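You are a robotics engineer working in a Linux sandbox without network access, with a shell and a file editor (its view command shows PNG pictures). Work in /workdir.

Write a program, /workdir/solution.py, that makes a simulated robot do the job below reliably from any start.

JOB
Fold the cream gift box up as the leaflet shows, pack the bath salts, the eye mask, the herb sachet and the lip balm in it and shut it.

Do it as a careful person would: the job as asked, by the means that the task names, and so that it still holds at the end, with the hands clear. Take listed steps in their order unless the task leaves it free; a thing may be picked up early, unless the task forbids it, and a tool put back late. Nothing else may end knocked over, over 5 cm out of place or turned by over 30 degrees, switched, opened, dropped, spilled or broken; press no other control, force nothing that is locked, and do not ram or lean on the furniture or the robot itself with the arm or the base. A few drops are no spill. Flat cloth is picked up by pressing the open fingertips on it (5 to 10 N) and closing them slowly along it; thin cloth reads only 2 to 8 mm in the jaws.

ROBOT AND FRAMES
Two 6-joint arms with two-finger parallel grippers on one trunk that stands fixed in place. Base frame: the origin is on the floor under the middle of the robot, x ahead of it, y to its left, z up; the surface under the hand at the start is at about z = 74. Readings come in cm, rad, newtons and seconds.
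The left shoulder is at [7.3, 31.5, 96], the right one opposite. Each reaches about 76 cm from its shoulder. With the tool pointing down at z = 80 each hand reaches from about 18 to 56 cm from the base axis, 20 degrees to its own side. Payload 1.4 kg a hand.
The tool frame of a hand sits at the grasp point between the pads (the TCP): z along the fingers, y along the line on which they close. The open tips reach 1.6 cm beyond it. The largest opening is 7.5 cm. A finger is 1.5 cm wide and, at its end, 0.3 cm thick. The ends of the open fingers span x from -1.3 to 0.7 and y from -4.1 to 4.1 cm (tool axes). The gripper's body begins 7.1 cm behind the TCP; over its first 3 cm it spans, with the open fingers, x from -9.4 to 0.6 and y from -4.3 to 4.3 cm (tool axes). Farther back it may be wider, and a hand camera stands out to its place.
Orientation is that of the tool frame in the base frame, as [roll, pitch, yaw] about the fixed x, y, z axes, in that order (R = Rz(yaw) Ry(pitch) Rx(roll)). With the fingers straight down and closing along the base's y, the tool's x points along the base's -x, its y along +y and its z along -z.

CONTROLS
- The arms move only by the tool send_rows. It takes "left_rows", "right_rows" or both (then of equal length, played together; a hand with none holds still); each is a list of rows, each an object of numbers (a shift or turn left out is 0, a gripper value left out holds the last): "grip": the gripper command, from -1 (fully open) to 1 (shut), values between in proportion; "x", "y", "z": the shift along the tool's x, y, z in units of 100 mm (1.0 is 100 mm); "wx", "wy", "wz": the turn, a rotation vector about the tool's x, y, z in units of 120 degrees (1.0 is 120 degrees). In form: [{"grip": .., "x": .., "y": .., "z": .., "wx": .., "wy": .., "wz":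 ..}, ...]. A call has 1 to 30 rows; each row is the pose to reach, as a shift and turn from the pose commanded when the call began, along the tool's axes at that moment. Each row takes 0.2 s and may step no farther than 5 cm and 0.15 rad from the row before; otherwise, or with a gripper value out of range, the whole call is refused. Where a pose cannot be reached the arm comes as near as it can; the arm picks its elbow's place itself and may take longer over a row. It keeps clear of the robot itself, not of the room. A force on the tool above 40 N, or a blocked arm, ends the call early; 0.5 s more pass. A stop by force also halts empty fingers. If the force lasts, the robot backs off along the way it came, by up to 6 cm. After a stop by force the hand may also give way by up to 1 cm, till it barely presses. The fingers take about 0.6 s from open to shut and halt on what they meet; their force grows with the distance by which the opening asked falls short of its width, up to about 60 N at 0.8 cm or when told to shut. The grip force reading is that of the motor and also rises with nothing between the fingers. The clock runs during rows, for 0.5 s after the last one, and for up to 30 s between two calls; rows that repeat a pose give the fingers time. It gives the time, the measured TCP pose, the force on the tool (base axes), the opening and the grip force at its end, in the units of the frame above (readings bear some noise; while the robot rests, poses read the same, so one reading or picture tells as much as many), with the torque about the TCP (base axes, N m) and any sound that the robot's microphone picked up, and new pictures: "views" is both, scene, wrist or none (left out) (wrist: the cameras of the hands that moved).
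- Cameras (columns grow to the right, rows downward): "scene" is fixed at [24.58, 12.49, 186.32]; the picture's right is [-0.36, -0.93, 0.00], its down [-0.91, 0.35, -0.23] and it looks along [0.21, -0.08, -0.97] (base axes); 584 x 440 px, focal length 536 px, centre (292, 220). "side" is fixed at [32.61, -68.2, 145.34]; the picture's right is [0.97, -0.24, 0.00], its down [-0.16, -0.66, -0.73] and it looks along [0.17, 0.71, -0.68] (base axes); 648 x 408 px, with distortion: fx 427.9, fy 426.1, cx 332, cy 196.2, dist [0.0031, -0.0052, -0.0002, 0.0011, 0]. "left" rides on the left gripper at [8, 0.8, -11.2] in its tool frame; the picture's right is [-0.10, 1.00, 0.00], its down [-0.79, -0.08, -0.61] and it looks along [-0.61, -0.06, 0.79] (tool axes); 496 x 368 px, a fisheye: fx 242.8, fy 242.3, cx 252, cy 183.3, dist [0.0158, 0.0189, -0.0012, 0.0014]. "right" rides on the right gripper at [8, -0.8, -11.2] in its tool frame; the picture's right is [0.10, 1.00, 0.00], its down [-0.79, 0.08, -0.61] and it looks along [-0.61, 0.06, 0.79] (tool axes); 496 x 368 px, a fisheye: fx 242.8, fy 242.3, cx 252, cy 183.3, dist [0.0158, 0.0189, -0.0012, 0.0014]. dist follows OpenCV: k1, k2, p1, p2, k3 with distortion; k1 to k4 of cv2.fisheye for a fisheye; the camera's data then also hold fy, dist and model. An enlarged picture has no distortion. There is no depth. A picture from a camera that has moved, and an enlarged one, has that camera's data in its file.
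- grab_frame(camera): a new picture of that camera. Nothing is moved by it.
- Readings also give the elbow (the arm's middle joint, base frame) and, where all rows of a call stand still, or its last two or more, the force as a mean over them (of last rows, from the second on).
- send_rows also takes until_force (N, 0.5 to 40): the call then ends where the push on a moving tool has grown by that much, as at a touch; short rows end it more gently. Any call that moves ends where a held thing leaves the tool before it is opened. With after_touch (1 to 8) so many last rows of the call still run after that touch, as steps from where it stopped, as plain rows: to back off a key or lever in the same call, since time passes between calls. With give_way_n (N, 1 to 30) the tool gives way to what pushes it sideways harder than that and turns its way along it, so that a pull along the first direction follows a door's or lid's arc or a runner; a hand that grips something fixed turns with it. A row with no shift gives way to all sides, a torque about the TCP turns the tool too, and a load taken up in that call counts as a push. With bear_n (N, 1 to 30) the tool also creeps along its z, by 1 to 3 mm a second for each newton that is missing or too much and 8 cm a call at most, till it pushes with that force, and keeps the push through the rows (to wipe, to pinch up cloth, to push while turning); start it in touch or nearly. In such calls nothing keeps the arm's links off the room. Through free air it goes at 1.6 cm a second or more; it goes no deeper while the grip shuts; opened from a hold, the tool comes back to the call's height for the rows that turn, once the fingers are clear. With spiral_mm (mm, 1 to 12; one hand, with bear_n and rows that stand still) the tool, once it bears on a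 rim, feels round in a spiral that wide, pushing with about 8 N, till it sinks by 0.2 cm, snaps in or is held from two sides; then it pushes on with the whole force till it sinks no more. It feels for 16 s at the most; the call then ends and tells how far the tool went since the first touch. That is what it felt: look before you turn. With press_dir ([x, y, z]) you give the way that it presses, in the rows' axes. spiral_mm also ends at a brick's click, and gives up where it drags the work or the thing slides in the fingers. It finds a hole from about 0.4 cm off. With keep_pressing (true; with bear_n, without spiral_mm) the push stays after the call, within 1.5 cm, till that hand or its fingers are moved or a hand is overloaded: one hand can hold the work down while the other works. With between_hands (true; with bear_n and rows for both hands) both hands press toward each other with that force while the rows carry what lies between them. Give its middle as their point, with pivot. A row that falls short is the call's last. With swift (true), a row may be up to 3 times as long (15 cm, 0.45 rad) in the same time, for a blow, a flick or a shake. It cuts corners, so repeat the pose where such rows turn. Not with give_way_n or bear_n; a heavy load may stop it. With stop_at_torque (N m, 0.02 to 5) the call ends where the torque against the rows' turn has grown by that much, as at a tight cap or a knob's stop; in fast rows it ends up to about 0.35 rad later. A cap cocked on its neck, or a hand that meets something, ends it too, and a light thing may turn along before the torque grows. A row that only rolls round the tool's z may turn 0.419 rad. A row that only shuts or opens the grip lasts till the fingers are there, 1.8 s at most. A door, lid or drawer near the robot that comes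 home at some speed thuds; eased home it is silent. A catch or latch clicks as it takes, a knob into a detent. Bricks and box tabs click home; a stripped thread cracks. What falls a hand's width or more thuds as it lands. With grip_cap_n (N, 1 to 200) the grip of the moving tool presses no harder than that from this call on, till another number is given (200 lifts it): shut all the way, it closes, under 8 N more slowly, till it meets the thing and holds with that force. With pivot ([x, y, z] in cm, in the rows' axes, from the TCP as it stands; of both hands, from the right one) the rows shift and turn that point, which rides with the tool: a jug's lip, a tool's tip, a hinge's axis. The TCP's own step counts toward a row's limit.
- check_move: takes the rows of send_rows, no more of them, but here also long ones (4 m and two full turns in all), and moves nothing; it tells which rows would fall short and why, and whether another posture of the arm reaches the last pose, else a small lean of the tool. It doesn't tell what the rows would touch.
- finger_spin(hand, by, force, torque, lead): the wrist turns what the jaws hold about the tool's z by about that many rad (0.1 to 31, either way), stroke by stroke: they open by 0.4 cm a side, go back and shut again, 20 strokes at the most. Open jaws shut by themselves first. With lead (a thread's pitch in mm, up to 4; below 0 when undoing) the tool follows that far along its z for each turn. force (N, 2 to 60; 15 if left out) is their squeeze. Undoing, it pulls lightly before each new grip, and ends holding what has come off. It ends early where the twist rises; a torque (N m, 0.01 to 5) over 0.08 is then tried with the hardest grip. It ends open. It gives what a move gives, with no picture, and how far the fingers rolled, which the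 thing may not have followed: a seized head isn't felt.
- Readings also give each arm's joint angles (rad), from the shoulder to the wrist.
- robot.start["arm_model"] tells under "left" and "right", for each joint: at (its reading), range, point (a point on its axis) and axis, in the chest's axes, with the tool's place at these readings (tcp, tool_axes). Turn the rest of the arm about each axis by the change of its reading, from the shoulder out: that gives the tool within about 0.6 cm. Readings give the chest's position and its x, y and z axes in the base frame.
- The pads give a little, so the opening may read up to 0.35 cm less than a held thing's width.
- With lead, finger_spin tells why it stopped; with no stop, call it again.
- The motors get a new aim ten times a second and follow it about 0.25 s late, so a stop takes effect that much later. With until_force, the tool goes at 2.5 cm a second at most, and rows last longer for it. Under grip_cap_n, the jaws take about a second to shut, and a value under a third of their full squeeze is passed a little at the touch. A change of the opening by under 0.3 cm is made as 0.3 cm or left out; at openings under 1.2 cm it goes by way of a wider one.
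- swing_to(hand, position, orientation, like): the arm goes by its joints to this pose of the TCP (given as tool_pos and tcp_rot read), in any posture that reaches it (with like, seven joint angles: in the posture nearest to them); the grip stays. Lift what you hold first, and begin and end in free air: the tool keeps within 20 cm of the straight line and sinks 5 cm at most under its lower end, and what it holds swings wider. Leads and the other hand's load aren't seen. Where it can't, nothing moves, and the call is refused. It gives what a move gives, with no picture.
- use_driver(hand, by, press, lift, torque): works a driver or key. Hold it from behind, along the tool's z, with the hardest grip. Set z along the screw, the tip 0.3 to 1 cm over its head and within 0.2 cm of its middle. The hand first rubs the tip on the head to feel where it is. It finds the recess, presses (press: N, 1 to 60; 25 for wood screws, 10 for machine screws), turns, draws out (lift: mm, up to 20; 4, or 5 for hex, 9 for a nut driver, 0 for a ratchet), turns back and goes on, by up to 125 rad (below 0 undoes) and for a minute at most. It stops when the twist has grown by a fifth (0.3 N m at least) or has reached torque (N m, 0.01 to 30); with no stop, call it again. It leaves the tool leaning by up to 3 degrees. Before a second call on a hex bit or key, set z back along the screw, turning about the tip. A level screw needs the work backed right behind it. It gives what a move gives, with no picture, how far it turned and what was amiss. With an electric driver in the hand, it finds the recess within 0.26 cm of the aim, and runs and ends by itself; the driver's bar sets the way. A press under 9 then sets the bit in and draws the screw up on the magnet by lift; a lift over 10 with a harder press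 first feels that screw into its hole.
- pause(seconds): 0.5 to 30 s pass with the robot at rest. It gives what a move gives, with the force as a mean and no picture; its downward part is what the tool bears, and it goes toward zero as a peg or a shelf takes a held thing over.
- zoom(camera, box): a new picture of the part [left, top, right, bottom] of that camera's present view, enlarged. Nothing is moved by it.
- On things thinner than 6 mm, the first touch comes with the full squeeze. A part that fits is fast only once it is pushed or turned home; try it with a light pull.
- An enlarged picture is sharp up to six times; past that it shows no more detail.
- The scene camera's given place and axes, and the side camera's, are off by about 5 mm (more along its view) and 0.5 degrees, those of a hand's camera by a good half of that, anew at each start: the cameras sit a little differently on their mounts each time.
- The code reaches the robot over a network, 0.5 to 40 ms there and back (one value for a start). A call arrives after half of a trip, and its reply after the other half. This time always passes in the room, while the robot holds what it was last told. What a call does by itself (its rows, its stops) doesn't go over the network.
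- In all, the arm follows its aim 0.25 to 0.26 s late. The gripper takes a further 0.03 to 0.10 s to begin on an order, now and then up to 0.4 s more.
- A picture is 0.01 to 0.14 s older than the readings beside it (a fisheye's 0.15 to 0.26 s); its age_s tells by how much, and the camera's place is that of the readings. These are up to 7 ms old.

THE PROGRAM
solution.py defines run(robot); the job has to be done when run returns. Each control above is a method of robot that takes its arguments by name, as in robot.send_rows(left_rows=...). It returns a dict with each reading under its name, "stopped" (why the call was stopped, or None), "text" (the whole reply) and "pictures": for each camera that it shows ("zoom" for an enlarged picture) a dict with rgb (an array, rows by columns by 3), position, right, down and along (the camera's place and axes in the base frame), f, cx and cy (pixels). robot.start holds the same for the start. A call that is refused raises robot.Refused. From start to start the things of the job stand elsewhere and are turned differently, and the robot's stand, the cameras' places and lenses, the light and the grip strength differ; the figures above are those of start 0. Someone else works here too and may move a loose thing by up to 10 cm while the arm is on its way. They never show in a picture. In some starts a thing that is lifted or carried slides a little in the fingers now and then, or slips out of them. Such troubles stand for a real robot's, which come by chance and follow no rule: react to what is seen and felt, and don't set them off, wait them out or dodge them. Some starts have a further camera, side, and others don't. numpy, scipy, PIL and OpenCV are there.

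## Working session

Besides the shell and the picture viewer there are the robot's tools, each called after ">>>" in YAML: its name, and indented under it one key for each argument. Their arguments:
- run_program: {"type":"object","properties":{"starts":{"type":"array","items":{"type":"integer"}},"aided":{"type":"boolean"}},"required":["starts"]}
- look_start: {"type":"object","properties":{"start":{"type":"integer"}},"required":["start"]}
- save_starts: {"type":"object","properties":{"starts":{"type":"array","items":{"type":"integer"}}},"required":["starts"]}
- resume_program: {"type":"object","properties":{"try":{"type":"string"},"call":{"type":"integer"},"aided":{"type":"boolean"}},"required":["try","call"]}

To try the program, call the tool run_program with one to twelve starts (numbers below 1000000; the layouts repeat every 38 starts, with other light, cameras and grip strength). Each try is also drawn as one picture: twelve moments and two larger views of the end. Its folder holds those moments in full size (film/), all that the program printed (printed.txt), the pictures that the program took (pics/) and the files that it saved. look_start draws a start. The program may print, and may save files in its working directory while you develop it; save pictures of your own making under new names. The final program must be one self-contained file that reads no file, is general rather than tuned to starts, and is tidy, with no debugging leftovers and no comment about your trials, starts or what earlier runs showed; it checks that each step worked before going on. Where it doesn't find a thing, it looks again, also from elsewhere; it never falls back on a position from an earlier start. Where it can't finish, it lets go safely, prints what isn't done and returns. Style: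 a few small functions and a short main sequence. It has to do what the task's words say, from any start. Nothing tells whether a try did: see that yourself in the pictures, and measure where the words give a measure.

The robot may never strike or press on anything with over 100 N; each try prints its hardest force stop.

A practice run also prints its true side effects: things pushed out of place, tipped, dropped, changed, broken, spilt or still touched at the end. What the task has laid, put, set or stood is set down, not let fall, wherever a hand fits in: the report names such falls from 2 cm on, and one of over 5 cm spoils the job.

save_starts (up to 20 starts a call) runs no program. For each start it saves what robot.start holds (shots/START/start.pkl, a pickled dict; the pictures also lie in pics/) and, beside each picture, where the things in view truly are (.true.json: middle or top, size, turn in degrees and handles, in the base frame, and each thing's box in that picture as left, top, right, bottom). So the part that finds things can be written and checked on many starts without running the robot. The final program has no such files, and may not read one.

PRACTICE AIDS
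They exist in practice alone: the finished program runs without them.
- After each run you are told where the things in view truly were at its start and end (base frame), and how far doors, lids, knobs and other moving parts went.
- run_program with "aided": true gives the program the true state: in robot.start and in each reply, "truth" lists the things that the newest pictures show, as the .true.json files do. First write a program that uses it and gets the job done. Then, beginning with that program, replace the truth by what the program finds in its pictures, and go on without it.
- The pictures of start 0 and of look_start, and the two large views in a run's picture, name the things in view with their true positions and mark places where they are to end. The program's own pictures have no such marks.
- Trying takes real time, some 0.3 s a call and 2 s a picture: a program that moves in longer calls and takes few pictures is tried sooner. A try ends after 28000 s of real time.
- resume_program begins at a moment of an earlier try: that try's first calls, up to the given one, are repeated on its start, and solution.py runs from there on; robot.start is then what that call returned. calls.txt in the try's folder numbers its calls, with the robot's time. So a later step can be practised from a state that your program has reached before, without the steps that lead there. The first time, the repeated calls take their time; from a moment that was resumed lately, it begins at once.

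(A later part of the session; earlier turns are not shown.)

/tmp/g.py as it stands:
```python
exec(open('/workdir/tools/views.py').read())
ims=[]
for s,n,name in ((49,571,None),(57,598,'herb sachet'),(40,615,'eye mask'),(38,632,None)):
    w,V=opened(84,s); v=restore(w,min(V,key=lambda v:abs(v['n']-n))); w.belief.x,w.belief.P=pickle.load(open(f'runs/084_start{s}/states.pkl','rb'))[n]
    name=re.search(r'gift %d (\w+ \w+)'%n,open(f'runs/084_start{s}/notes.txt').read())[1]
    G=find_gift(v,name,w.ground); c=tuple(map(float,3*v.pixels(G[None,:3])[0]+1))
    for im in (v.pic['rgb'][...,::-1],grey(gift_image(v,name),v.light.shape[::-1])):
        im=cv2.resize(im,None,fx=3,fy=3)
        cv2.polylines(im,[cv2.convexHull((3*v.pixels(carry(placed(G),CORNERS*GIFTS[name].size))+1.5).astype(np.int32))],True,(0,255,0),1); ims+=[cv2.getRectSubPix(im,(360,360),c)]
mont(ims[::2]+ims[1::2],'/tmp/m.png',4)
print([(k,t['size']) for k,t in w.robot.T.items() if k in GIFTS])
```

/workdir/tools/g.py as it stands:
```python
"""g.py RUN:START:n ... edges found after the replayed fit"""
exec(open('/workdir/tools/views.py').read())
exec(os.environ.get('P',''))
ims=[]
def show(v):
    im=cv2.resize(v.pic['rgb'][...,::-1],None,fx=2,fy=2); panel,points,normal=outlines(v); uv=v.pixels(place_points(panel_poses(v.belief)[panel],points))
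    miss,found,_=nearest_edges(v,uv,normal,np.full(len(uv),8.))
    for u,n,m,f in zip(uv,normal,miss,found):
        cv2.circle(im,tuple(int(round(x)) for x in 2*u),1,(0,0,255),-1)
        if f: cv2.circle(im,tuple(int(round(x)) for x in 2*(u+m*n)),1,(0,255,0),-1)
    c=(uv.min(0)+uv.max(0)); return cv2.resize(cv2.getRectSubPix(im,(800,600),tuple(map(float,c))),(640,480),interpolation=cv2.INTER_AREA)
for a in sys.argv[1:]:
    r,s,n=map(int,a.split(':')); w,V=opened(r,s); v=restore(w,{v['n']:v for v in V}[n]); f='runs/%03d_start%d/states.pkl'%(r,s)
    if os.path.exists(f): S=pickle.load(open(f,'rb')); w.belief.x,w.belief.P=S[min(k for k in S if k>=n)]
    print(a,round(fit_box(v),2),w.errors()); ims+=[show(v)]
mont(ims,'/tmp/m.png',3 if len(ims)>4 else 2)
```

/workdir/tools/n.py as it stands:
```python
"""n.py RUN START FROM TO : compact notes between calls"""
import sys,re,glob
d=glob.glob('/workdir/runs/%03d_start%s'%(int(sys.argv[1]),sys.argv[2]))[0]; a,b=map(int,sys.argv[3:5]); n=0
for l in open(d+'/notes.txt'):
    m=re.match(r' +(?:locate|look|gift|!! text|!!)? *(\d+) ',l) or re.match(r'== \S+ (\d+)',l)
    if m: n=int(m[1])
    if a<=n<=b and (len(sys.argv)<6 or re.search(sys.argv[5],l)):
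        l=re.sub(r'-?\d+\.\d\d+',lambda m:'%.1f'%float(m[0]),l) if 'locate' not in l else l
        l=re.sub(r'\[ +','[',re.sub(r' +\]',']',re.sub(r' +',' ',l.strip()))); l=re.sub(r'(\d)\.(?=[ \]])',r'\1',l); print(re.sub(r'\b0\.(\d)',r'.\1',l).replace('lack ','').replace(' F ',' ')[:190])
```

```bash
cd /workdir; python3 tools/n.py 83 32 240 262 | cut -c1-170; python3 tools/n.py 83 0 278 296 | cut -c1-170;  python3 tools/g.py 84:47:483 84:47:484 84:47:521 84:47:527
```

```text
!! 240 left hand out of reach, approached as far as the arm can row 1 (row 1: the arm would meet the other arm; short by 3.2 cm and .1 rad)
!! 241 left hand out of reach, approached as far as the arm can row 1 (row 1: the arm would meet the other arm; short by .5 cm and .0 rad)
!! 244 left hand out of reach, approached as far as the arm can row 5 (row 5: the arm would meet the other arm; short by 2.3 cm and .1 rad)
!! 246 right hand out of reach, approached as far as the arm can row 2 (row 2: the arm would meet the other arm; short by .4 cm and .0 rad)
locate 249 [.43, .58] moved 1.7 off .7 .6 .1 fE-=82(8)
locate 249 [.62] moved .0 off .7 .6 .1
look 249 expected s-=84 fE-=82 | off .7 .6 .1 fE-=8(8) s-=82(82)
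plan .9 at [36.1 -14.3 176.1] right (-1, 15, 0, 155) pin [4 -15.5] [.2 -.1 1.0] [.3 .9 0] 9.2s
locate 254 [.78, .95] moved .1 left [-.44 -.07 -.04] off .6 .6 .1
locate 260 [.69, .46] moved .1 right [-.06 .1 .02] off .7 .6 .1
!! 278 stopped stopped (left hand): the arm was blocked (forearm on the other arm); the commanded pose is now the measured one
Taking it up again: a move was stopped: row 5 (row 5: the arm would meet the other arm; short by .4 cm and .1 rad)
locate 285 [.3, .72] moved 3.3 off -.6 -.9 -2.5 fE-=45(0)
locate 285 [.81] moved .0 off -.5 -.9 -2.5
look 285 expected s-=84 fE-=82 | off -.5 -.9 -2.5 s-=82(80) fE-=1(0)
plan 4.1 at [36.0 -10.3 211.5] left (-1, 0, 0, 115) pin [-4 17] [.2 -.1 1.0] [.8 -.5 -.2] 15.0s
plan 1.6 at [37 -12 175.0] right (-1, 15, 0, 155) pin [4 -15.5] [.3 -.3 .9] [.7 .7 -0] 5.0s
locate 288 [.57, .31, .57, .3] moved .1 right [-.42 .48 .38] off -.5 -.9 -2.4
locate 296 [.5, .36, .5, .35] moved .8 right [-.22 .04 -.29] off -.6 -.9 -3.0
look 296 expected | off -.6 -.9 -3.0
slid True [37 -12 74.0 175.0] [36.6 -11.9 74.0 176.1]
plan 1.6 at [36.6 -11.9 176.1] right (-1, 15, 0, 155) pin [4 -15.5] [.3 -.3 .9] [.7 .7 -0] 2.4s
84:47:483 0.97 off -0.0 -0.1 -0.1 inner=102(71) top=77(41) f=91(52) s+=88(82) fE-=90(82) flap=21(10)
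84:47:484 0.89 off -0.1 -0.1 0.0 inner=102(71) top=77(41) f=91(52) s+=88(82) fE-=90(82) flap=21(10)
84:47:521 0.46 off 1.4 1.8 -0.6 inner=102(71) top=77(41) f=87(51) fE-=90(82)
84:47:527 0.9 off -0.3 -0.0 -0.4 inner=102(71) top=77(41) f=86(51) fE-=90(82)
```

View /tmp/m.png

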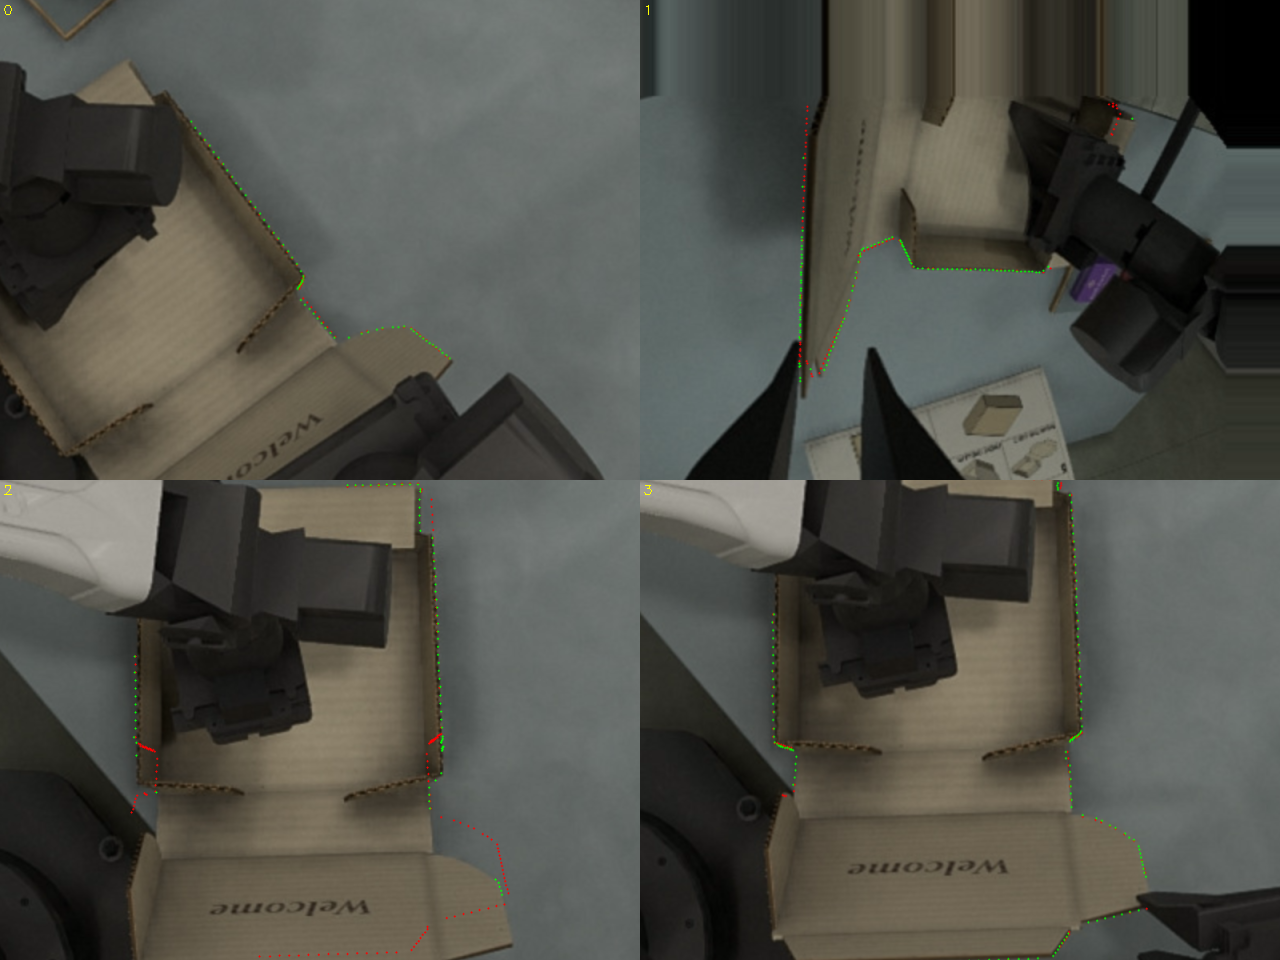

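```bash
cd /workdir && wc -l src/*.py && cat src/plan.py
```

```text
   165 src/arm.py
    67 src/body.py
    36 src/cam.py
   107 src/dev.py
    13 src/e40.py
    18 src/e41.py
    20 src/e42.py
    17 src/e43.py
    25 src/e44.py
    23 src/e45.py
     9 src/e50.py
     4 src/e60.py
     1 src/edges.py
   247 src/est.py
   406 src/fold.py
   159 src/kin.py
     2 src/m1.py
    58 src/model.py
   238 src/pack.py
   119 src/place.py
   268 src/plan.py
   163 src/see.py
   136 src/watch.py
  2301 total


# ---------------------------------------------------------------- choosing postures and ways

Step = namedtuple("Step", "pose width angles axes load squeeze base", defaults=(np.eye(3), 0.0, 0.0, "floor"))
Step.__doc__ = """A hand's pose in the box frame, its opening, the creases' angles by then, the pushed panel's axes (along
its crease, out from it, into it), the force that it should take, one to keep up towards the crease, and the panel
that lies on the table."""

PIN_FORCE = 24.0
ELBOW_RESERVE = np.array([0, 0, 0.18, 0, 0, 0])
FLOOR = list(product((-5.5, -3, 0, 3, 5.5), (-5, -2.5, 0, 2.5, 5)))
ON_FLOOR = [(0.0, spot) for spot in FLOOR]
LEGS = {(6, 0): 0.0, (2, 0): 0.1, (0, 0): 0.2, (12, 0): 0.2, (0, 8): 0.2}    # a way's ends: cm up, cm back along the tool, and the cost
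DETOURS = np.array([[0, -1, 0.3, 0.5, 0, 0], [0, 1, -1.6, 0.6, 0, 0], [0, 0, 0, 0, 0, 3]])    # joints' turns: up, outward, round


class Work:
    """The robot and what it knows of its workplace."""

    def __init__(self, robot):
        self.robot, self.belief = robot, Belief()
        self.arms = [Arm(robot, hand, self.belief) for hand in SIDE]
        self.arms[0].partner, self.arms[1].partner = self.arms[::-1]
        self.scene, self.tints = None, {}
        self.edge, self.board, self.things = 0.0, None, np.zeros((0, 4))
        self.gifts, self.packed, self.expected = {}, {}, {}
        self.holder, self.caution = None, 0.0

    def panels(self, angles, base="floor"):
        maps = folded({**self.belief.angles, **angles})
        return self.belief.box @ inverse(maps[base]) @ np.array(list(maps.values()))

    def card(self):
        """Points along the panels' edges, in the box frame."""
        return place_points(np.array(list(folded(self.belief.angles).values()))[EDGE_PANEL], EDGE_POINT)[::3]

    def turned(self, vector):
        return self.belief.box[:3, :3] @ vector

    def on_table(self, point):
        """How far behind the table's edge a point of the box frame lies."""
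        return carry(self.belief.box, point)[0] - self.edge

    def ground(self, x, y):
        """The height of the board, the box's floor or the table."""
        if self.board is None or np.all(np.abs(carry(inverse(self.board), [x, y, TABLE])) < BOARD / 2):
            return TABLE + BOARD[2]
        return TABLE + CARD * np.all(np.abs(carry(inverse(self.belief.box), [x, y, TABLE])) < 8)


def bulk(arm):
    """The room that an arm takes up; the robot also keeps the other one clear of where it is aimed."""
    return np.vstack([arm_balls(arm.hand, q, arm.width) for q in (arm.wanted + arm.belief[arm.hand], joints_for(arm.hand, arm.aim))])


def crowding(work, balls, room, panels, touching, others, budget=np.inf):
    """What speaks against an arm's place, for what is near it."""
    gap = min(gaps_to_ledge(room, 1, TRUNK_FRONT, TRUNK_TOP).min() - 0.5, gap_between(balls[:-LINKS], balls[-1:]),
              *(gap_between(room, other) for other in others))
    cost = penalty(gap - work.caution, 1.0, 3.5) + penalty(gap_between(balls, work.things), 0.7, 2.5)
    if cost > budget:
        return np.inf
    gaps, table = gaps_to_panels(balls, panels), gaps_to_ledge(balls, -1, work.edge, TABLE)
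    fingers = np.arange(len(balls)) < 2 * len(FINGER)
    gaps[np.resize([name in touching for name in PANELS], len(gaps))] += 0.7 + 0.7 * fingers
    return cost + penalty(min(gaps.min(), (table + fingers).min()), 0.3, 1.3)


def awkward(work, hand, q, width, panels, touching=(), others=(), push=None, budget=np.inf):
    """What speaks against a posture (infinite if it can't be taken or is over budget), and the room that it takes up."""
    read = q - work.belief[hand]
    sent = read if push is None else read + push @ jacobian(hand, q)[:3] * (1 + FLEX) / STIFFNESS
    margin = np.min([read - JOINT_LOW - ELBOW_RESERVE, JOINT_HIGH - read, sent - JOINT_LOW, JOINT_HIGH - sent + 0.03]
                    / np.array([1, 1, 1.7, 1, 1, 0.8]))
    cost = penalty(margin, 0.04, 0.25)
    if margin < 0.01 or cost > budget:
        return np.inf, None
    balls = arm_balls(hand, q, width)
    room = np.vstack([balls, arm_balls(hand, sent, width)])
    return cost + crowding(work, balls, room, panels, touching, others, budget - cost), room


def stroke_cost(work, arm, steps, touching, others=()):
    """The same for a whole stroke, judged by some of its steps."""
    total, room, postures = 0.0, [], []
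    for step in steps:
        postures.append(joints_for(arm.hand, work.belief.box @ step.pose))
        if np.any((postures[-1] < JOINT_LOW) | (postures[-1] > JOINT_HIGH)):
            return np.inf, None
    for step, q in zip(steps, postures):
        push = work.turned(step.axes @ [0, -step.squeeze, step.load]) if step.load else None
        cost, balls = awkward(work, arm.hand, q, step.width, work.panels(step.angles, step.base), touching, others, push)
        if cost > UNFIT:
            return np.inf, None
        total, room = max(total, cost) + 0.2 * min(total, cost), room + [balls]
    return total, [np.vstack(room)]


def choose_pin(spots, work, arm, steps, others):
    """Where and how a hand best presses the card down, out of the way of a stroke. spots: (cost, (x, y))"""
    panels, side = np.vstack([work.panels(step.angles, step.base) for step in steps]), SIDE[arm.hand]
    options = [(cost + (tilt / 50) ** 2 + abs(camera) / 900, (spot, side * way, tilt, side * way + camera))
               for cost, spot in spots if work.on_table([*spot, 0]) > 2
               for way, tilt, camera in product(range(60, 181, 24), (12, 22, 31, 40), (0, -45, 45, -90, 90, 180))]
    if arm is work.holder:
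        here = carry(inverse(work.belief.box), arm.goal[:3, 3])[:2]
        options += [(cost - 1.0, "stay") for cost, spot in spots if np.linalg.norm(here - spot) < 1.5]

    def pose(option):
        return arm.goal if option == "stay" else rigid(lean(*option[1:]), carry(work.belief.box, [*option[0], CARD]))

    best, cost = cheapest(options, lambda option, budget: awkward(work, arm.hand, joints_for(arm.hand, pose(option)), 0, panels,
                                                                  (), others, -PIN_FORCE * UP, min(budget, UNFIT))[0])
    return None if best in (None, "stay") else inverse(work.belief.box) @ pose(best), cost


def share_out(work, options, keys, touching, choose_help):
    """The cost, the arm that works, its option and the helping hand's pose. keys(option) gives telling steps of the work."""
    best = (np.inf, None, None, None)
    for arm in work.arms:
        left = list(options)
        for _ in range(3):
            option, cost = cheapest(left, lambda option, _: stroke_cost(work, arm, keys(option), touching)[0])
            if cost >= best[0]:
                break
            if not choose_help:
                best = (cost, arm, option, None)
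                break
            steps, left = keys(option), [pair for pair in left if pair[1] != option]
            pin, more = choose_help(work, arm.partner, steps, stroke_cost(work, arm, steps, touching)[1])
            best = min(best, (cost + more, arm, option, pin), key=lambda plan: plan[0])
            if more < 1.5:
                break
    return best


def way(arm, pose, leave, arrive, *detour):
    """Joint readings that lead to a pose: straight out, across with a detour, straight in."""
    def off(end, up, back):
        return shifted(end, up * UP - back * end[:3, 2])

    first, bulge = arm.line(off(arm.goal, *leave), pace=2.0), detour @ DETOURS
    last = [arm.joints(off(pose, *row)) for row in np.linspace(arrive, (0, 0), sum(arrive) // 2 + 1)]
    turns = np.abs(last[0] - first[-1]) + 2 * np.abs(bulge)
    part = np.linspace(0, 1, int((turns / [0.075, 0.075, 0.1, 0.1, 0.12, 0.13]).max()) + 2)[1:-1, None]
    return first + list(first[-1] + part * (last[0] - first[-1]) + np.sin(np.pi * part) * bulge) + last


def travel(work, arm, pose, width=None, may_ask=True):
    """Takes a hand through free air to a pose; the other arm may be asked to make way."""
    panels, others = work.panels({}), [bulk(arm.partner)]
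    widths = (arm.width, arm.width if width is None else width)
    ends = np.array([arm.goal[:3, 3], pose[:3, 3]])

    def cost_at(q, opening):
        at_end = np.linalg.norm(ends - arm.true_pose(q)[:3, 3], axis=1).min() < 2.5
        balls = arm_balls(arm.hand, q + work.belief[arm.hand], opening)
        return crowding(work, balls, balls, panels, PANELS if at_end else (), others)

    def cost(option, budget):
        path, highest = way(arm, pose, *option), 0.0
        slack = np.minimum(path - JOINT_LOW - ELBOW_RESERVE, JOINT_HIGH - path)
        if np.any(slack.min(0) < np.minimum(spare, 0.06) - 0.01):
            return np.inf
        for k in sorted(range(len(path)), key=lambda k: k % 4):
            highest = max(highest, cost_at(path[k], np.interp(k, (0, len(path)), widths)) - anyway)
            if highest >= min(budget, UNFIT):
                return np.inf
        return highest

    postures = (arm.wanted, arm.joints(pose))
    anyway, spare = max(map(cost_at, postures, widths)), np.minimum(postures - JOINT_LOW - ELBOW_RESERVE, JOINT_HIGH - postures).min(0)
    options = product(LEGS, LEGS, (0, 0.15, 0.3, 0.5), (0, 0.25, -0.25), (0, 0.3, -0.3))
    best, _ = cheapest([(LEGS[option[0]] + LEGS[option[1]] + 1.5 * np.abs(option[2:]).sum(), option) for option in options], cost)
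    if best:
        arm.follow(way(arm, pose, *best), width=widths if abs(widths[1] - widths[0]) > 0.3 else None)
    elif may_ask and not work.holder:
        park(work, arm.partner, False)
        travel(work, arm, pose, width, False)
    else:
        raise Trouble(f"the {arm.hand} arm finds no clear way")


def park(work, arm, may_ask=True):
    pose = rigid(lean(0, 0, SIDE[arm.hand] * 140), [25, SIDE[arm.hand] * 43, 94])
    if apart(arm.goal, pose)[0] > 3:
        travel(work, arm, pose, None, may_ask)


def let_go(work):
    """Takes the hand that presses the card down off it."""
    arm, work.holder = work.holder, None
    if arm:
        arm.follow([arm.wanted] * 4)
        arm.shift(1.5 * UP)


def stand_back(work, arm):
    let_go(work)
    park(work, arm)


def pin_down(work, arm, pin):
    """Presses the card down with shut fingers; with no pin given, the hand stays on the present one."""
    if pin is None:
        return
    let_go(work)
    park(work, arm.partner)
    travel(work, arm, work.belief.box @ shifted(pin, 1.5 * UP), 0)
    aim(work, arm)
    arm.move(work.belief.box @ pin, pace=0.5)
    arm.press(-0.7 * PIN_FORCE * UP)
    arm.follow([arm.wanted] * 3, push=arm.push * np.clip(PIN_FORCE / max(arm.force[2], 1), 1.0, 1.6))
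    work.holder = arm


def brace(work, force):
    """The pressing hand also pushes that way (box frame), against what is to come."""
    arm = work.holder
    arm.follow([arm.wanted] * 2, push=work.turned(force) + arm.push[2] * UP)


def sweep(work, arm, steps, offset=0.0, most=15.0):
    """Pushes a panel through the steps, adding force for as long as the fingertips lag. Tells whether they stayed on it."""
    extra, width = np.zeros(3), arm.width
    for step in steps:
        axes = work.turned(step.axes)
        for _ in range(2):
            force = extra + axes @ [0, -step.squeeze, step.load]
            arm.move(shifted(work.belief.box @ step.pose, offset), push=force / max(1.0, np.linalg.norm(force) / most),
                     pace=np.interp(step.squeeze, (3, 6, 10), (0.6, 0.3, 0.15)),
                     width=None if abs(step.width - width) < 0.3 else (width, step.width))
            width, (_, out, into) = step.width, arm.lack @ axes
            work.note(arm, step, force @ axes)
            if step.squeeze > 3.5 and out > 1.3 or not step.width and into < -2.8:
                return False
            lag = axes @ [0, 0 if step.squeeze else out, max(into, 0)]
            extra = 0.75 * extra + 2.5 * lag / max(1.0, np.linalg.norm(lag) / 1.2)
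            if np.linalg.norm(lag) < 0.9:
                break
    return True


def withdraw(work):
    """Both hands let go, draw back and go to their parking places."""
    arms, work.holder = sorted(work.arms, key=lambda arm: arm is work.holder), None
    for arm in arms:
        with suppress(Trouble):
            arm.follow([arm.q] * 3, width=2.5 if 0.1 < arm.width < 2.2 else None)
            if arm.goal[2, 3] < TABLE + 12:
                arm.move(arm.goal @ rigid(np.eye(3), -3 * UP), pace=1.0)
    for arm in arms + arms[:1]:
        arm.relax()
        with suppress(Trouble):
            park(work, arm, False)


def persist(work, job):
    """Does a job; after a mishap the hands withdraw, and it is taken up again with a fresh look and more room."""
    for work.caution in (0.0, 0.5, 1.0):
        try:
            return job(work)
        except Trouble as trouble:
            print("Taking it up again:", trouble)
            withdraw(work)
            look(work)
    job(work)
```

```bash
cd /workdir && cat src/fold.py
```

```text
# ---------------------------------------------------------------- folding by pushing

Flap = namedtuple("Flap", "shares out end spots force")
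FLAPS = {   # how a bend is shared among its creases, the way out, its free end, places along that, the push against it (N)
    "side+": Flap({"side+": 1.0}, np.array([1, 0, 0]), 13.5, (-3, 0, 3), 11.0),
    "side-": Flap({"side-": 1.0}, np.array([-1, 0, 0]), 13.5, (-3, 0, 3), 11.0),
    "front": Flap({"front": 0.62, "top": 0.2, "inner": 0.18}, np.array([0, -1, 0]), 18.08, (0,), 5.0),
}
# Where the box is best placed for each part of the work: x, y and its turn.
FOR_WALLS, FOR_WINGS, FOR_LID = (37, -12, 175), (42, -9, 140), (38, -10, 165)
FOR_PACKING, FOR_SHUTTING = (35, -4, 160), (38, -17, 185)
OVERHANG_FROM = 27  # with the table's edge so far off, the near side can stick out over it
TAPER = 14.0        # degrees between a finger's back and the tool's axis
OVERBEND = 140      # a little past the most that a crease bends; only so it stays near a right angle
HEEL = np.array([-10.4, 0, -7.9])      # the corner of the gripper's body, from the fingertips
ATTEMPTS = 9
SIDES = ("side+", "side-")
LATCHED = {"front": 90, "top": 77, "inner": 102, "front ear+": 90, "front ear-": 90, "side+": 88.5, "side-": 88.5}
CREEP = 4.0         # seconds for which a bend is held


def stages(*stops, by):
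    """Evenly spaced rows of numbers through the stops; none changes by more than `by` at a time."""
    rows = [np.array(stops[0], float)]
    for a, b in zip(stops, stops[1:]):
        rows += list(np.linspace(a, b, int(np.abs(np.subtract(b, a)).max() / by) + 2)[1:])
    return rows


def crease_moment(angle, rest):
    """N cm that a crease takes at an angle, coming from the one at which it rests."""
    return 0.55 * np.clip(angle - rest, 0, 0.36 * angle + 6.4)


def flap_step(flap, option, now, angles, roll, depth, squeeze=0.0):
    """Shut fingers, rolled inward, with their back on a flap's free end and their tips `depth` past it."""
    spot, camera, pitch = option
    along, last = cross(flap.out, UP), list(flap.shares)[-1]
    panel = folded(angles)[last]
    axes = panel[:3, :3] @ np.column_stack([along, flap.out, UP])
    R = turn(along, roll) @ turn(flap.out, pitch) @ frame(-UP, camera * along)
    down = turn(along, roll + TAPER) @ -UP
    past = down if down @ axes[:, 2] < 0 else -axes[:, 1]
    tip = carry(panel, flap.end * flap.out + spot * along) + depth * past + 0.2 * turn(along, roll) @ flap.out
    return Step(rigid(R, tip), 0.0, angles, axes, crease_moment(angles[last], now[last]) / 4.0, squeeze)


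def bend(flap, angles):
    return sum(angles[name] for name in flap.shares)


def bent(flap, now, total):
    """A flap's angles when it is bent on from the present ones to that total."""
    return {name: now[name] + share * (total - bend(flap, now)) for name, share in flap.shares.items()}


def end_height(flap, angles):
    return carry(folded(angles)[list(flap.shares)[-1]], flap.end * flap.out)[2]


def prise_steps(flap, option, now):
    """A flap that lies flat rises by friction on its edge, so long as the finger's back overhangs it."""
    rows = stages((0, 0), (22, 15), (35, 18), by=3.3)
    return [flap_step(flap, option, now, bent(flap, now, a), roll, 0, flap.force) for a, roll in rows]


def side_steps(flap, option, now, depth):
    start = bend(flap, now)
    squeeze = np.interp(start, (15, 35), (8.0, 2.0))
    rows = stages((start, -10, depth, squeeze), (max(45, start + 5), -10, depth, 0.75 * squeeze), by=7)[:-1]
    rows += stages(rows.pop(), (max(75, start + 8), 0, 1.3, 2.0), (90, 0, 1.6, 0.0), (OVERBEND, 0, 1.4, 0.0), by=12)
    steps = [flap_step(flap, option, now, bent(flap, now, a), *more) for a, *more in rows]
    return steps + [steps[-1]._replace(load=steps[-1].load + 2)]


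def front_steps(flap, option, now, depth):
    rows = stages((now["front"], 1, -12, depth, 4.0), (max(48, now["front"] + 5), 6, -12, depth, 2.0), (84, 8, -15, 1.3, 0.0), by=10)
    return [flap_step(flap, option, now, dict(front=front, top=top, inner=top), *more) for front, top, *more in rows]


def roll_steps(flap, option, now, depth):
    """One of the open fingers carries the inner wall over the ears and tucks it in; the other comes to back the front wall."""
    hook, steps = now["top"] + now["inner"], []
    stops = [(bend(flap, now), now["front"], now["top"], 2.0, -15, -14.5), (84 + hook, 76, now["top"] + 2, 2.0, -26, -10.2)]
    stops += [stop for stop in ((162, 81, 3, 1.8, -35, -8.9), (171, 88, 4, 1.6, -32, -8.3), (185, 85, 5, 1.6, -23, -8.8), (197, 85, 8, 1.6, -15, -9.2),
                                (236, 85, 30, 1.6, 0, -9.5)) if stop[0] > 88 + hook]
    for a, front, top, depth, roll, behind in stages(*stops, by=12):
        step = flap_step(flap, option, now, dict(front=front, top=top, inner=a - front - top), roll, depth)
        closing = turn(cross(flap.out, UP), roll) @ flap.out
        width = np.clip((behind - step.pose[1, 3]) / closing[1], 1.3, 6.0) if a > 85 + hook else 4.2
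        step = step._replace(pose=shifted(step.pose, closing * width / 2), width=width)
        if a > 178:
            steps.append(step._replace(axes=-np.eye(3), load=np.interp(a, (160, 200, 230), (2, 6, 8))))
        else:
            steps.append(step._replace(axes=turn([-1, 0, 0], front) @ np.diag([-1, -1, 1]), load=(front - now["front"]) / 30,
                                       squeeze=np.interp(a, (150, 170), (0.7, 1.8))))
    R, x = steps[-1].pose[:3, :3], steps[-1].pose[0, 3]
    return steps + [Step(rigid(R, [x, -7.45, z - (R @ HEEL)[2]]), 1.05, LATCHED) for z in (5.15, 10.0)]


def flap_options(flap):
    return [((pitch / 25) ** 2 + abs(spot) / 40, (spot, camera, pitch))
            for spot, camera, pitch in product(flap.spots, (1, -1), (0, -12, 12, -24, 24, -33, 33))]


def engage(work, arm, step):
    """Brings the fingertips to a flap's end, by way of the table if they belong on it. Returns how far off they read."""
    out = work.turned(unit(cross(UP, step.axes[:, 0])))
    travel(work, arm, shifted(work.belief.box @ step.pose, 1.2 * out + 1.2 * UP), step.width)
    aim(work, arm)
    start, down = work.belief.box @ step.pose, np.zeros(3)
    if step.pose[2, 3] > 0.3 or work.on_table(step.pose[:3, 3]) < 0:
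        arm.move(shifted(start, 1.0 * out), pace=0.5)
        arm.settle(0.2)
    else:
        down = -4 * UP
        arm.move(shifted(start, 0.9 * out - 0.2 * UP), pace=0.3, push=down / 2)
        start[2, 3] = arm.pose[2, 3]
    if step.squeeze > 5:
        arm.move(start, pace=0.25, push=-5 * out + down)
        arm.follow([arm.wanted] * 4, push=-step.squeeze * out + down)
    work.note(arm, step, arm.pose[:3, 3] - (work.belief.box @ step.pose)[:3, 3])
    return np.clip(arm.pose[:3, 3] - (work.belief.box @ step.pose)[:3, 3], -0.7, 0.7) * (step.squeeze > 5)


def prise(work, arm, steps):
    """Tells whether the flap came up; the gap that it then leaves is too small to be seen."""
    lifted = sweep(work, arm, steps[1:], engage(work, arm, steps[0]))
    if lifted:
        work.robot.pause(seconds=CREEP)
    arm.shift(2.0 * work.turned(unit(cross(UP, steps[0].axes[:, 0]))), pace=0.5)
    return lifted


def push_over(work, arm, steps, back):
    """Pushes a flap along the steps, holds it there, and goes back with it till it has sprung back."""
    offset = engage(work, arm, steps[0])
    if sweep(work, arm, steps[1:], offset):
        work.robot.pause(seconds=CREEP)
        arm.move(*[shifted(work.belief.box @ step.pose, offset) for step in back], pace=1.2)
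    arm.move(at_height(arm.goal, max(TABLE + 6.5, arm.goal[2, 3] + 2.5)), pace=1.5)


def raise_side(work, arm, steps):
    back = [step for step in steps[::-1] if sum(step.angles.values()) > 60]
    push_over(work, arm, steps, back + [back[-1]._replace(pose=shifted(back[-1].pose, -back[-1].axes[:, 2]))])


def raise_front(work, arm, steps):
    push_over(work, arm, steps, [steps[-1]._replace(pose=shifted(steps[-1].pose, [0, -5, 0]))])


def roll_over(work, arm, steps):
    """In the end the gripper's body presses on the wall's top while the jaws knead the inner wall, till both tabs click."""
    sweep(work, arm, steps[1:-2], engage(work, arm, steps[0]))
    pose, clicks = steps[-2].pose, arm.clicks + 2
    heel = wrench(-UP, work.turned(0.8 * pose[:3, :3] @ HEEL))
    arm.move(work.belief.box @ pose, pace=0.12, push=10 * heel, width=(arm.width, 1.05), hold=2)
    for force, width in product((20, 20, 21, 22, 23, 24, 24), (0.6, 1.6)):
        if arm.clicks < clicks and arm.lack[2] > -2:
            arm.follow([arm.wanted] * 5, push=force * heel, width=width)
            work.note(arm, steps[-1], arm.force)
    if arm.clicks >= clicks:
        work.expected = {}
        for name, angle in LATCHED.items():
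            work.belief.assume(name, angle, 0.2)
    arm.follow([arm.wanted] * 4, width=3.0)
    arm.move(work.belief.box @ steps[-1].pose, width=(3.0, 6.8))


def fold_flap(work, name, make_steps, perform, outcome, least, start=None, may_prise=False, ways=None, also=()):
    """Folds a flap up from the table, with the other hand pressing the floor down, till it stays bent by the least angle.
    start() opens a gap under it."""
    flap, failed = FLAPS[name], []
    spots = [(cross([*spot, 0], flap.out)[2] ** 2 / 8 + (spot @ flap.out[:2] - 2) ** 2 / 60, spot) for spot in FLOOR]

    def gap(option):
        """The room under the flap's end; a fingertip can't stand on the table close to its edge."""
        height, behind = end_height(flap, work.belief.angles), work.on_table(flap.end * flap.out + option[0] * cross(flap.out, UP))
        return 1.3 if behind < -2.0 else min(height, 1.3) if behind > 2.0 or height > 0.8 else -1.0

    @lru_cache(None)
    def keys(option, room):
        now = work.belief.angles
        steps = make_steps(flap, option, now if room > 0.3 else bent(flap, now, 10), max(room, 0.8))
        first = steps[0] if room > 0.3 else prise_steps(flap, option, now)[0]
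        lifted = [] if room > 0.3 else prise_steps(flap, option, now)[-1:]
        return steps[-1:] + steps[-3::-3] + [first, first._replace(pose=shifted(first.pose, 1.2 * (flap.out + UP)))] + lifted

    def plan():
        options = [(cost + failed.count(option), option) for cost, option in ways or flap_options(flap) if gap(option) > (-1 if may_prise else 0.3)]
        return share_out(work, options, lambda option: keys(option, gap(option)), (*flap.shares, *also), partial(choose_pin, spots))

    for attempt in range(ATTEMPTS):
        if bend(flap, work.belief.angles) > least - attempt:
            return
        if start:
            start()
        keys.cache_clear()
        arm, option, pin = with_room(work, FOR_WALLS, plan)
        pin_down(work, arm.partner, pin)
        brace(work, 0.5 * flap.force * flap.out)
        if gap(option) > 0.3:
            work.expected = outcome
            perform(work, arm, make_steps(flap, option, work.belief.angles, gap(option)))
            look(work, arm)
        elif prise(work, arm, prise_steps(flap, option, work.belief.angles)):
            work.belief.assume(name, 9.0, 0.2)
            continue
        failed.append(option)
        if work.belief.angles[name] < 22:
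            work.belief.assume(name, 0.0, 0.2)
    raise Trouble(f"the {name} doesn't stay up")


# ---------------------------------------------------------------- folding by gripping and turning

def grip_step(name, angles, middle, approach, camera, width=0.0):
    """Jaws on a panel's two faces: they come along `approach` and are centred on a point of the blank."""
    R = frame(approach, camera * cross(UP, approach))
    return Step(folded(angles)[name] @ rigid(R, np.array([*middle, CARD / 2]) + R @ [0.9, 0, 1.3]), width, angles)


def wall_hold(name, angle, spot, slant, camera):
    s = PANELS[name][2][0]
    return grip_step(name, {name: angle}, (s * 11.8, spot), turn(UP, slant) @ [-s, 0, 0], camera)


def drawn_back(step):
    return step._replace(pose=step.pose @ rigid(np.eye(3), -3.8 * UP), width=max(step.width, 2.5))


def twist_steps(name, now, middle, approach, camera, early, *stops, lifts=(0, 0, 0)):
    """Open jaws come over a panel, turned `early` degrees ahead of it, shut, take it through the stops and leave it.
    lifts: the upward force (N) at each stop."""
    start = {key: now[key] for key in stops[-1]}
    over = grip_step(name, start, middle, approach, camera, 3.0 + early / 10)
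    ahead = grip_step(name, {**start, name: start[name] + early}, middle, approach, camera)
    pad = rigid(np.eye(3), [-0.9, 0, -1.3])
    over = over._replace(pose=rigid(ahead.pose[:3, :3], (over.pose @ pad)[:3, 3]) @ inverse(pad))
    rows = stages(*[[lift, *(stop[key] for key in start)] for lift, stop in zip((0, *lifts), (ahead.angles, *stops))], by=7)
    steps = [grip_step(name, dict(zip(start, row)), middle, approach, camera)._replace(load=lift) for lift, *row in rows]
    return [drawn_back(over), over, *steps, drawn_back(steps[-1])]


def rest_after(angle):
    return 0.64 * (angle - 12)


def peaks(steps, names):
    """The steps at which these creases are bent most."""
    return sorted({int(np.argmax([step.angles[name] for step in steps])) for name in names})


def twist(work, arm, names, steps):
    """Plays such steps, and waits where a crease is bent most."""
    travel(work, arm, work.belief.box @ steps[0].pose, steps[0].width)
    aim(work, arm)
    work.expected = {**steps[-1].angles, **{name: 0.9 * rest_after(max(step.angles[name] for step in steps)) for name in names}}
    poses, reached = [work.belief.box @ step.pose for step in steps], 2
    arm.move(poses[0])
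    arm.settle(0.2)
    arm.move(poses[1], pace=1.2)
    arm.move(poses[2], pace=0.5, width=(steps[1].width, 0), hold=3)
    work.note(arm, steps[2], np.zeros(3))
    for peak in peaks(steps, names):
        arm.move(*poses[reached + 1:peak + 1], pace=2.0, push=steps[peak].load * UP)
        work.robot.pause(seconds=CREEP)
        work.note(arm, steps[peak], np.zeros(3))
        reached = peak
    if steps[0].base == "floor":
        arm.move(*poses[reached + 1:-1], pace=2.0)
    else:
        arm.move(*poses[reached + 1:-2], pace=2.0)
        let_go(work)
        arm.move(poses[-2], pace=1.0)
    arm.grip(steps[-1].width, hold=1)
    arm.move(poses[-1], pace=1.5)


def fold_by_twist(work, names, options, make_steps, touching, spots, liked, least):
    @lru_cache(None)
    def keys(option):
        steps = make_steps(work.belief.angles, *option)
        return [steps[k] for k in (*peaks(steps, names), 0, 1, -1, *range(4, max(peaks(steps, names)) - 1, 3))]

    for attempt in range(5):
        if work.belief.angles[names[0]] > least - 2 * attempt:
            return
        keys.cache_clear()
        arm, option, pin = with_room(work, liked, lambda: share_out(work, options, keys, touching, spots and partial(choose_pin, spots)))
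        pin_down(work, arm.partner, pin) if spots else stand_back(work, arm.partner)
        twist(work, arm, names, make_steps(work.belief.angles, *option))
        look(work, arm)
    raise Trouble(f"the {names[0]} doesn't stay folded")


def fold_ear(work, name):
    side, (s, e) = PANELS[name][0], np.sign(PANELS[name][3][0])

    def make_steps(now, camera, early, slant, end):
        return twist_steps(name, now, (s * 12.0, e * 11.1), turn(UP, slant) @ [-s, 0, 0], camera, early,
                           {side: 87, name: now[name] + early + 10}, {side: 87, name: end}, {side: 84, name: rest_after(end) + 4})

    options = [((early / 35) ** 2 + (slant / 20) ** 2 + (155 - end) / 10, (camera, early, slant, end)) for camera, early, slant, end
               in product((1, -1), (0, 15, 30, 42), (0, -10, 10, -20, 20), (155, 145, 115))
               if rest_after(end) > work.belief.angles[name] + 5]
    spots = [(0.0, spot) for spot in [*product((-4, 0, 4), (-4, 4)), (0, 0), *product((-4, 0, 4), (-15.5, 17, 23))]]
    fold_by_twist(work, [name], options, make_steps, (name, side), spots, FOR_WALLS, 79)


def crease_front(work):
    """Turns the inner wall over while the front wall leans out; a mere push would bend the front wall too far."""
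    def make_steps(now, camera, spot, slant, front, end):
        return twist_steps("inner", now, (spot, -16.7), turn(UP, slant) @ [0, 1, 0], camera, 10,
                           {"front": front, "top": 10, "inner": end}, {"front": 42, "top": 2, "inner": rest_after(end)}, lifts=(-5, 0))

    options = [((slant / 30) ** 2 + abs(spot) / 20 + (125 - end) / 12 + (35 - front) / 30, (camera, spot, slant, front, end))
               for camera, spot, slant, front, end in product((1, -1), (0, -2, 2), (0, -15, 15, -30, 30), (35, 22, 12), (125, 112, 100))]
    fold_by_twist(work, ["inner"], options, make_steps, ("inner", "top"), None, FOR_WALLS, 50)


def raise_back(work):
    """Lifts the lid by its far end, which starts its crease, and then pulls the back wall upright."""
    def make_steps(now, camera, early, spot, slant):
        return twist_steps("flap", now, (spot, 30.6), turn(UP, slant) @ [0, -1, 0], camera, early, {"back": 22, "lid": 66, "flap": 12},
                           {"back": 88, "lid": 18, "flap": 0}, {"back": 42, "lid": 24, "flap": 10}, lifts=(0, 5, 0))

    options = [(((early - 30) / 25) ** 2 + (slant / 30) ** 2 + abs(spot) / 20, (camera, early, spot, slant))
               for camera, early, spot, slant in product((1, -1), (0, 20, 30, 42), (0, -3, 3), (0, -15, 15, -30, 30))]
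    fold_by_twist(work, ["back", "lid"], options, make_steps, ("flap", "lid"), ON_FLOOR, FOR_LID, 32)


def fold_wing(work, name):
    """A wing passes inside the side wall only if it stands square. The tuck flap gives way to the hand."""
    s = np.sign(PANELS[name][2][0])

    def make_steps(now, early, slant):
        held = {"back": now["back"], "lid": now["lid"]}
        return twist_steps(name, now, (s * 11.8, 25.1), turn(UP, -s * slant) @ [0, -1, 0], -s, early,
                           {**held, "flap": -30, name: 155}, {**held, "flap": 0, name: 92})

    options = [((early / 35) ** 2 + ((slant - 26) / 15) ** 2, (early, slant)) for early, slant in product((0, 15, 30, 42), (20, 27, 38))]
    fold_by_twist(work, [name], options, make_steps, (name, "lid", "flap"), ON_FLOOR, FOR_WINGS, 83)


def fold_tuck(work):
    def make_steps(now, camera, early, spot, slant, back):
        return twist_steps("flap", now, (spot, 30.6), turn(UP, slant) @ [0, -1, 0], camera, early,
                           {"back": back, "lid": back - 18, "flap": OVERBEND}, {"back": back + 14, "lid": back, "flap": rest_after(OVERBEND)})

    options = [((early / 35) ** 2 + (slant / 30) ** 2 + abs(spot) / 20 + (25 - back) / 5, (camera, early, spot, slant, back))
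               for camera, early, spot, slant, back in product((1, -1), (0, 25), (0, -3, 3), (0, -15, 15, -30, 30), (25, 20, 15))]
    fold_by_twist(work, ["flap"], options, make_steps, ("flap", "lid"), ON_FLOOR, FOR_LID, 66)


def tip_floor(work, name, walls):
    """Starts a wall's crease: one hand presses that wall down, the other lifts the floor by a side that is up."""
    at, out = (np.array([*v, 0.0]) for v in PANELS[name][1:3])

    def make_steps(now, wall, spot, slant, camera, end):
        hold = wall_hold(wall, now[wall], spot, slant, camera)
        steps = [hold._replace(pose=inverse(folded({name: a})[name]) @ hold.pose, angles={wall: now[wall], name: a}, base=name)
                 for a, in stages((0,), (end,), (rest_after(end),), by=5)]
        return [drawn_back(steps[0]._replace(width=3.5)), steps[0]._replace(width=3.5), *steps, steps[0], drawn_back(steps[0])]

    options = [(abs(spot + 3 * out[1]) / 10 + (slant / 30) ** 2 + (42 - end) / 10, (wall, spot, slant, camera, end))
               for wall, spot, slant, camera, end in product(walls, (0, -3, 3), (0, -15, 15, -30, 30), (1, -1), (42, 33))]
    spots = [(abs(along) / 10, (at + 2 * out + along * cross(UP, out))[:2]) for along in (-5, -2.5, 0, 2.5, 5)]
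    fold_by_twist(work, [name], options, make_steps, (name, *walls), spots, FOR_WALLS, 9)


# ---------------------------------------------------------------- the leaflet's steps

def fold_sides(work):
    far, near = SIDES if work.turned([1, 0, 0])[0] > 0 else SIDES[::-1]
    fold_flap(work, far, side_steps, raise_side, {far: 81}, 74, may_prise=True)
    fold_flap(work, near, side_steps, raise_side, {near: 81}, 74, partial(tip_floor, work, near, [far]) if work.edge < OVERHANG_FROM else None)


def fold_ears(work):
    for name in ("back ear+", "back ear-", "front ear-", "front ear+"):
        fold_ear(work, name)


def fold_front(work):
    fold_flap(work, "front", front_steps, raise_front, {"front": 45}, 38, partial(tip_floor, work, "front", SIDES))


def roll_front(work):
    ways = [(cost, (spot * camera, camera, -pitch * camera)) for (cost, pitch), spot, camera in product(((0, 25), (1, 20)), (5, 4, 6.3), (1, -1))]
    crease_front(work)
    fold_flap(work, "front", roll_steps, roll_over, {"front": 60, "top": 30, "inner": 70}, 262, ways=ways, also=("front ear+", "front ear-"))


def fold_back(work):
    tip_floor(work, "back", SIDES)
    raise_back(work)


def fold_lid(work):
    fold_wing(work, "wing+")
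    fold_wing(work, "wing-")
    fold_tuck(work)
```

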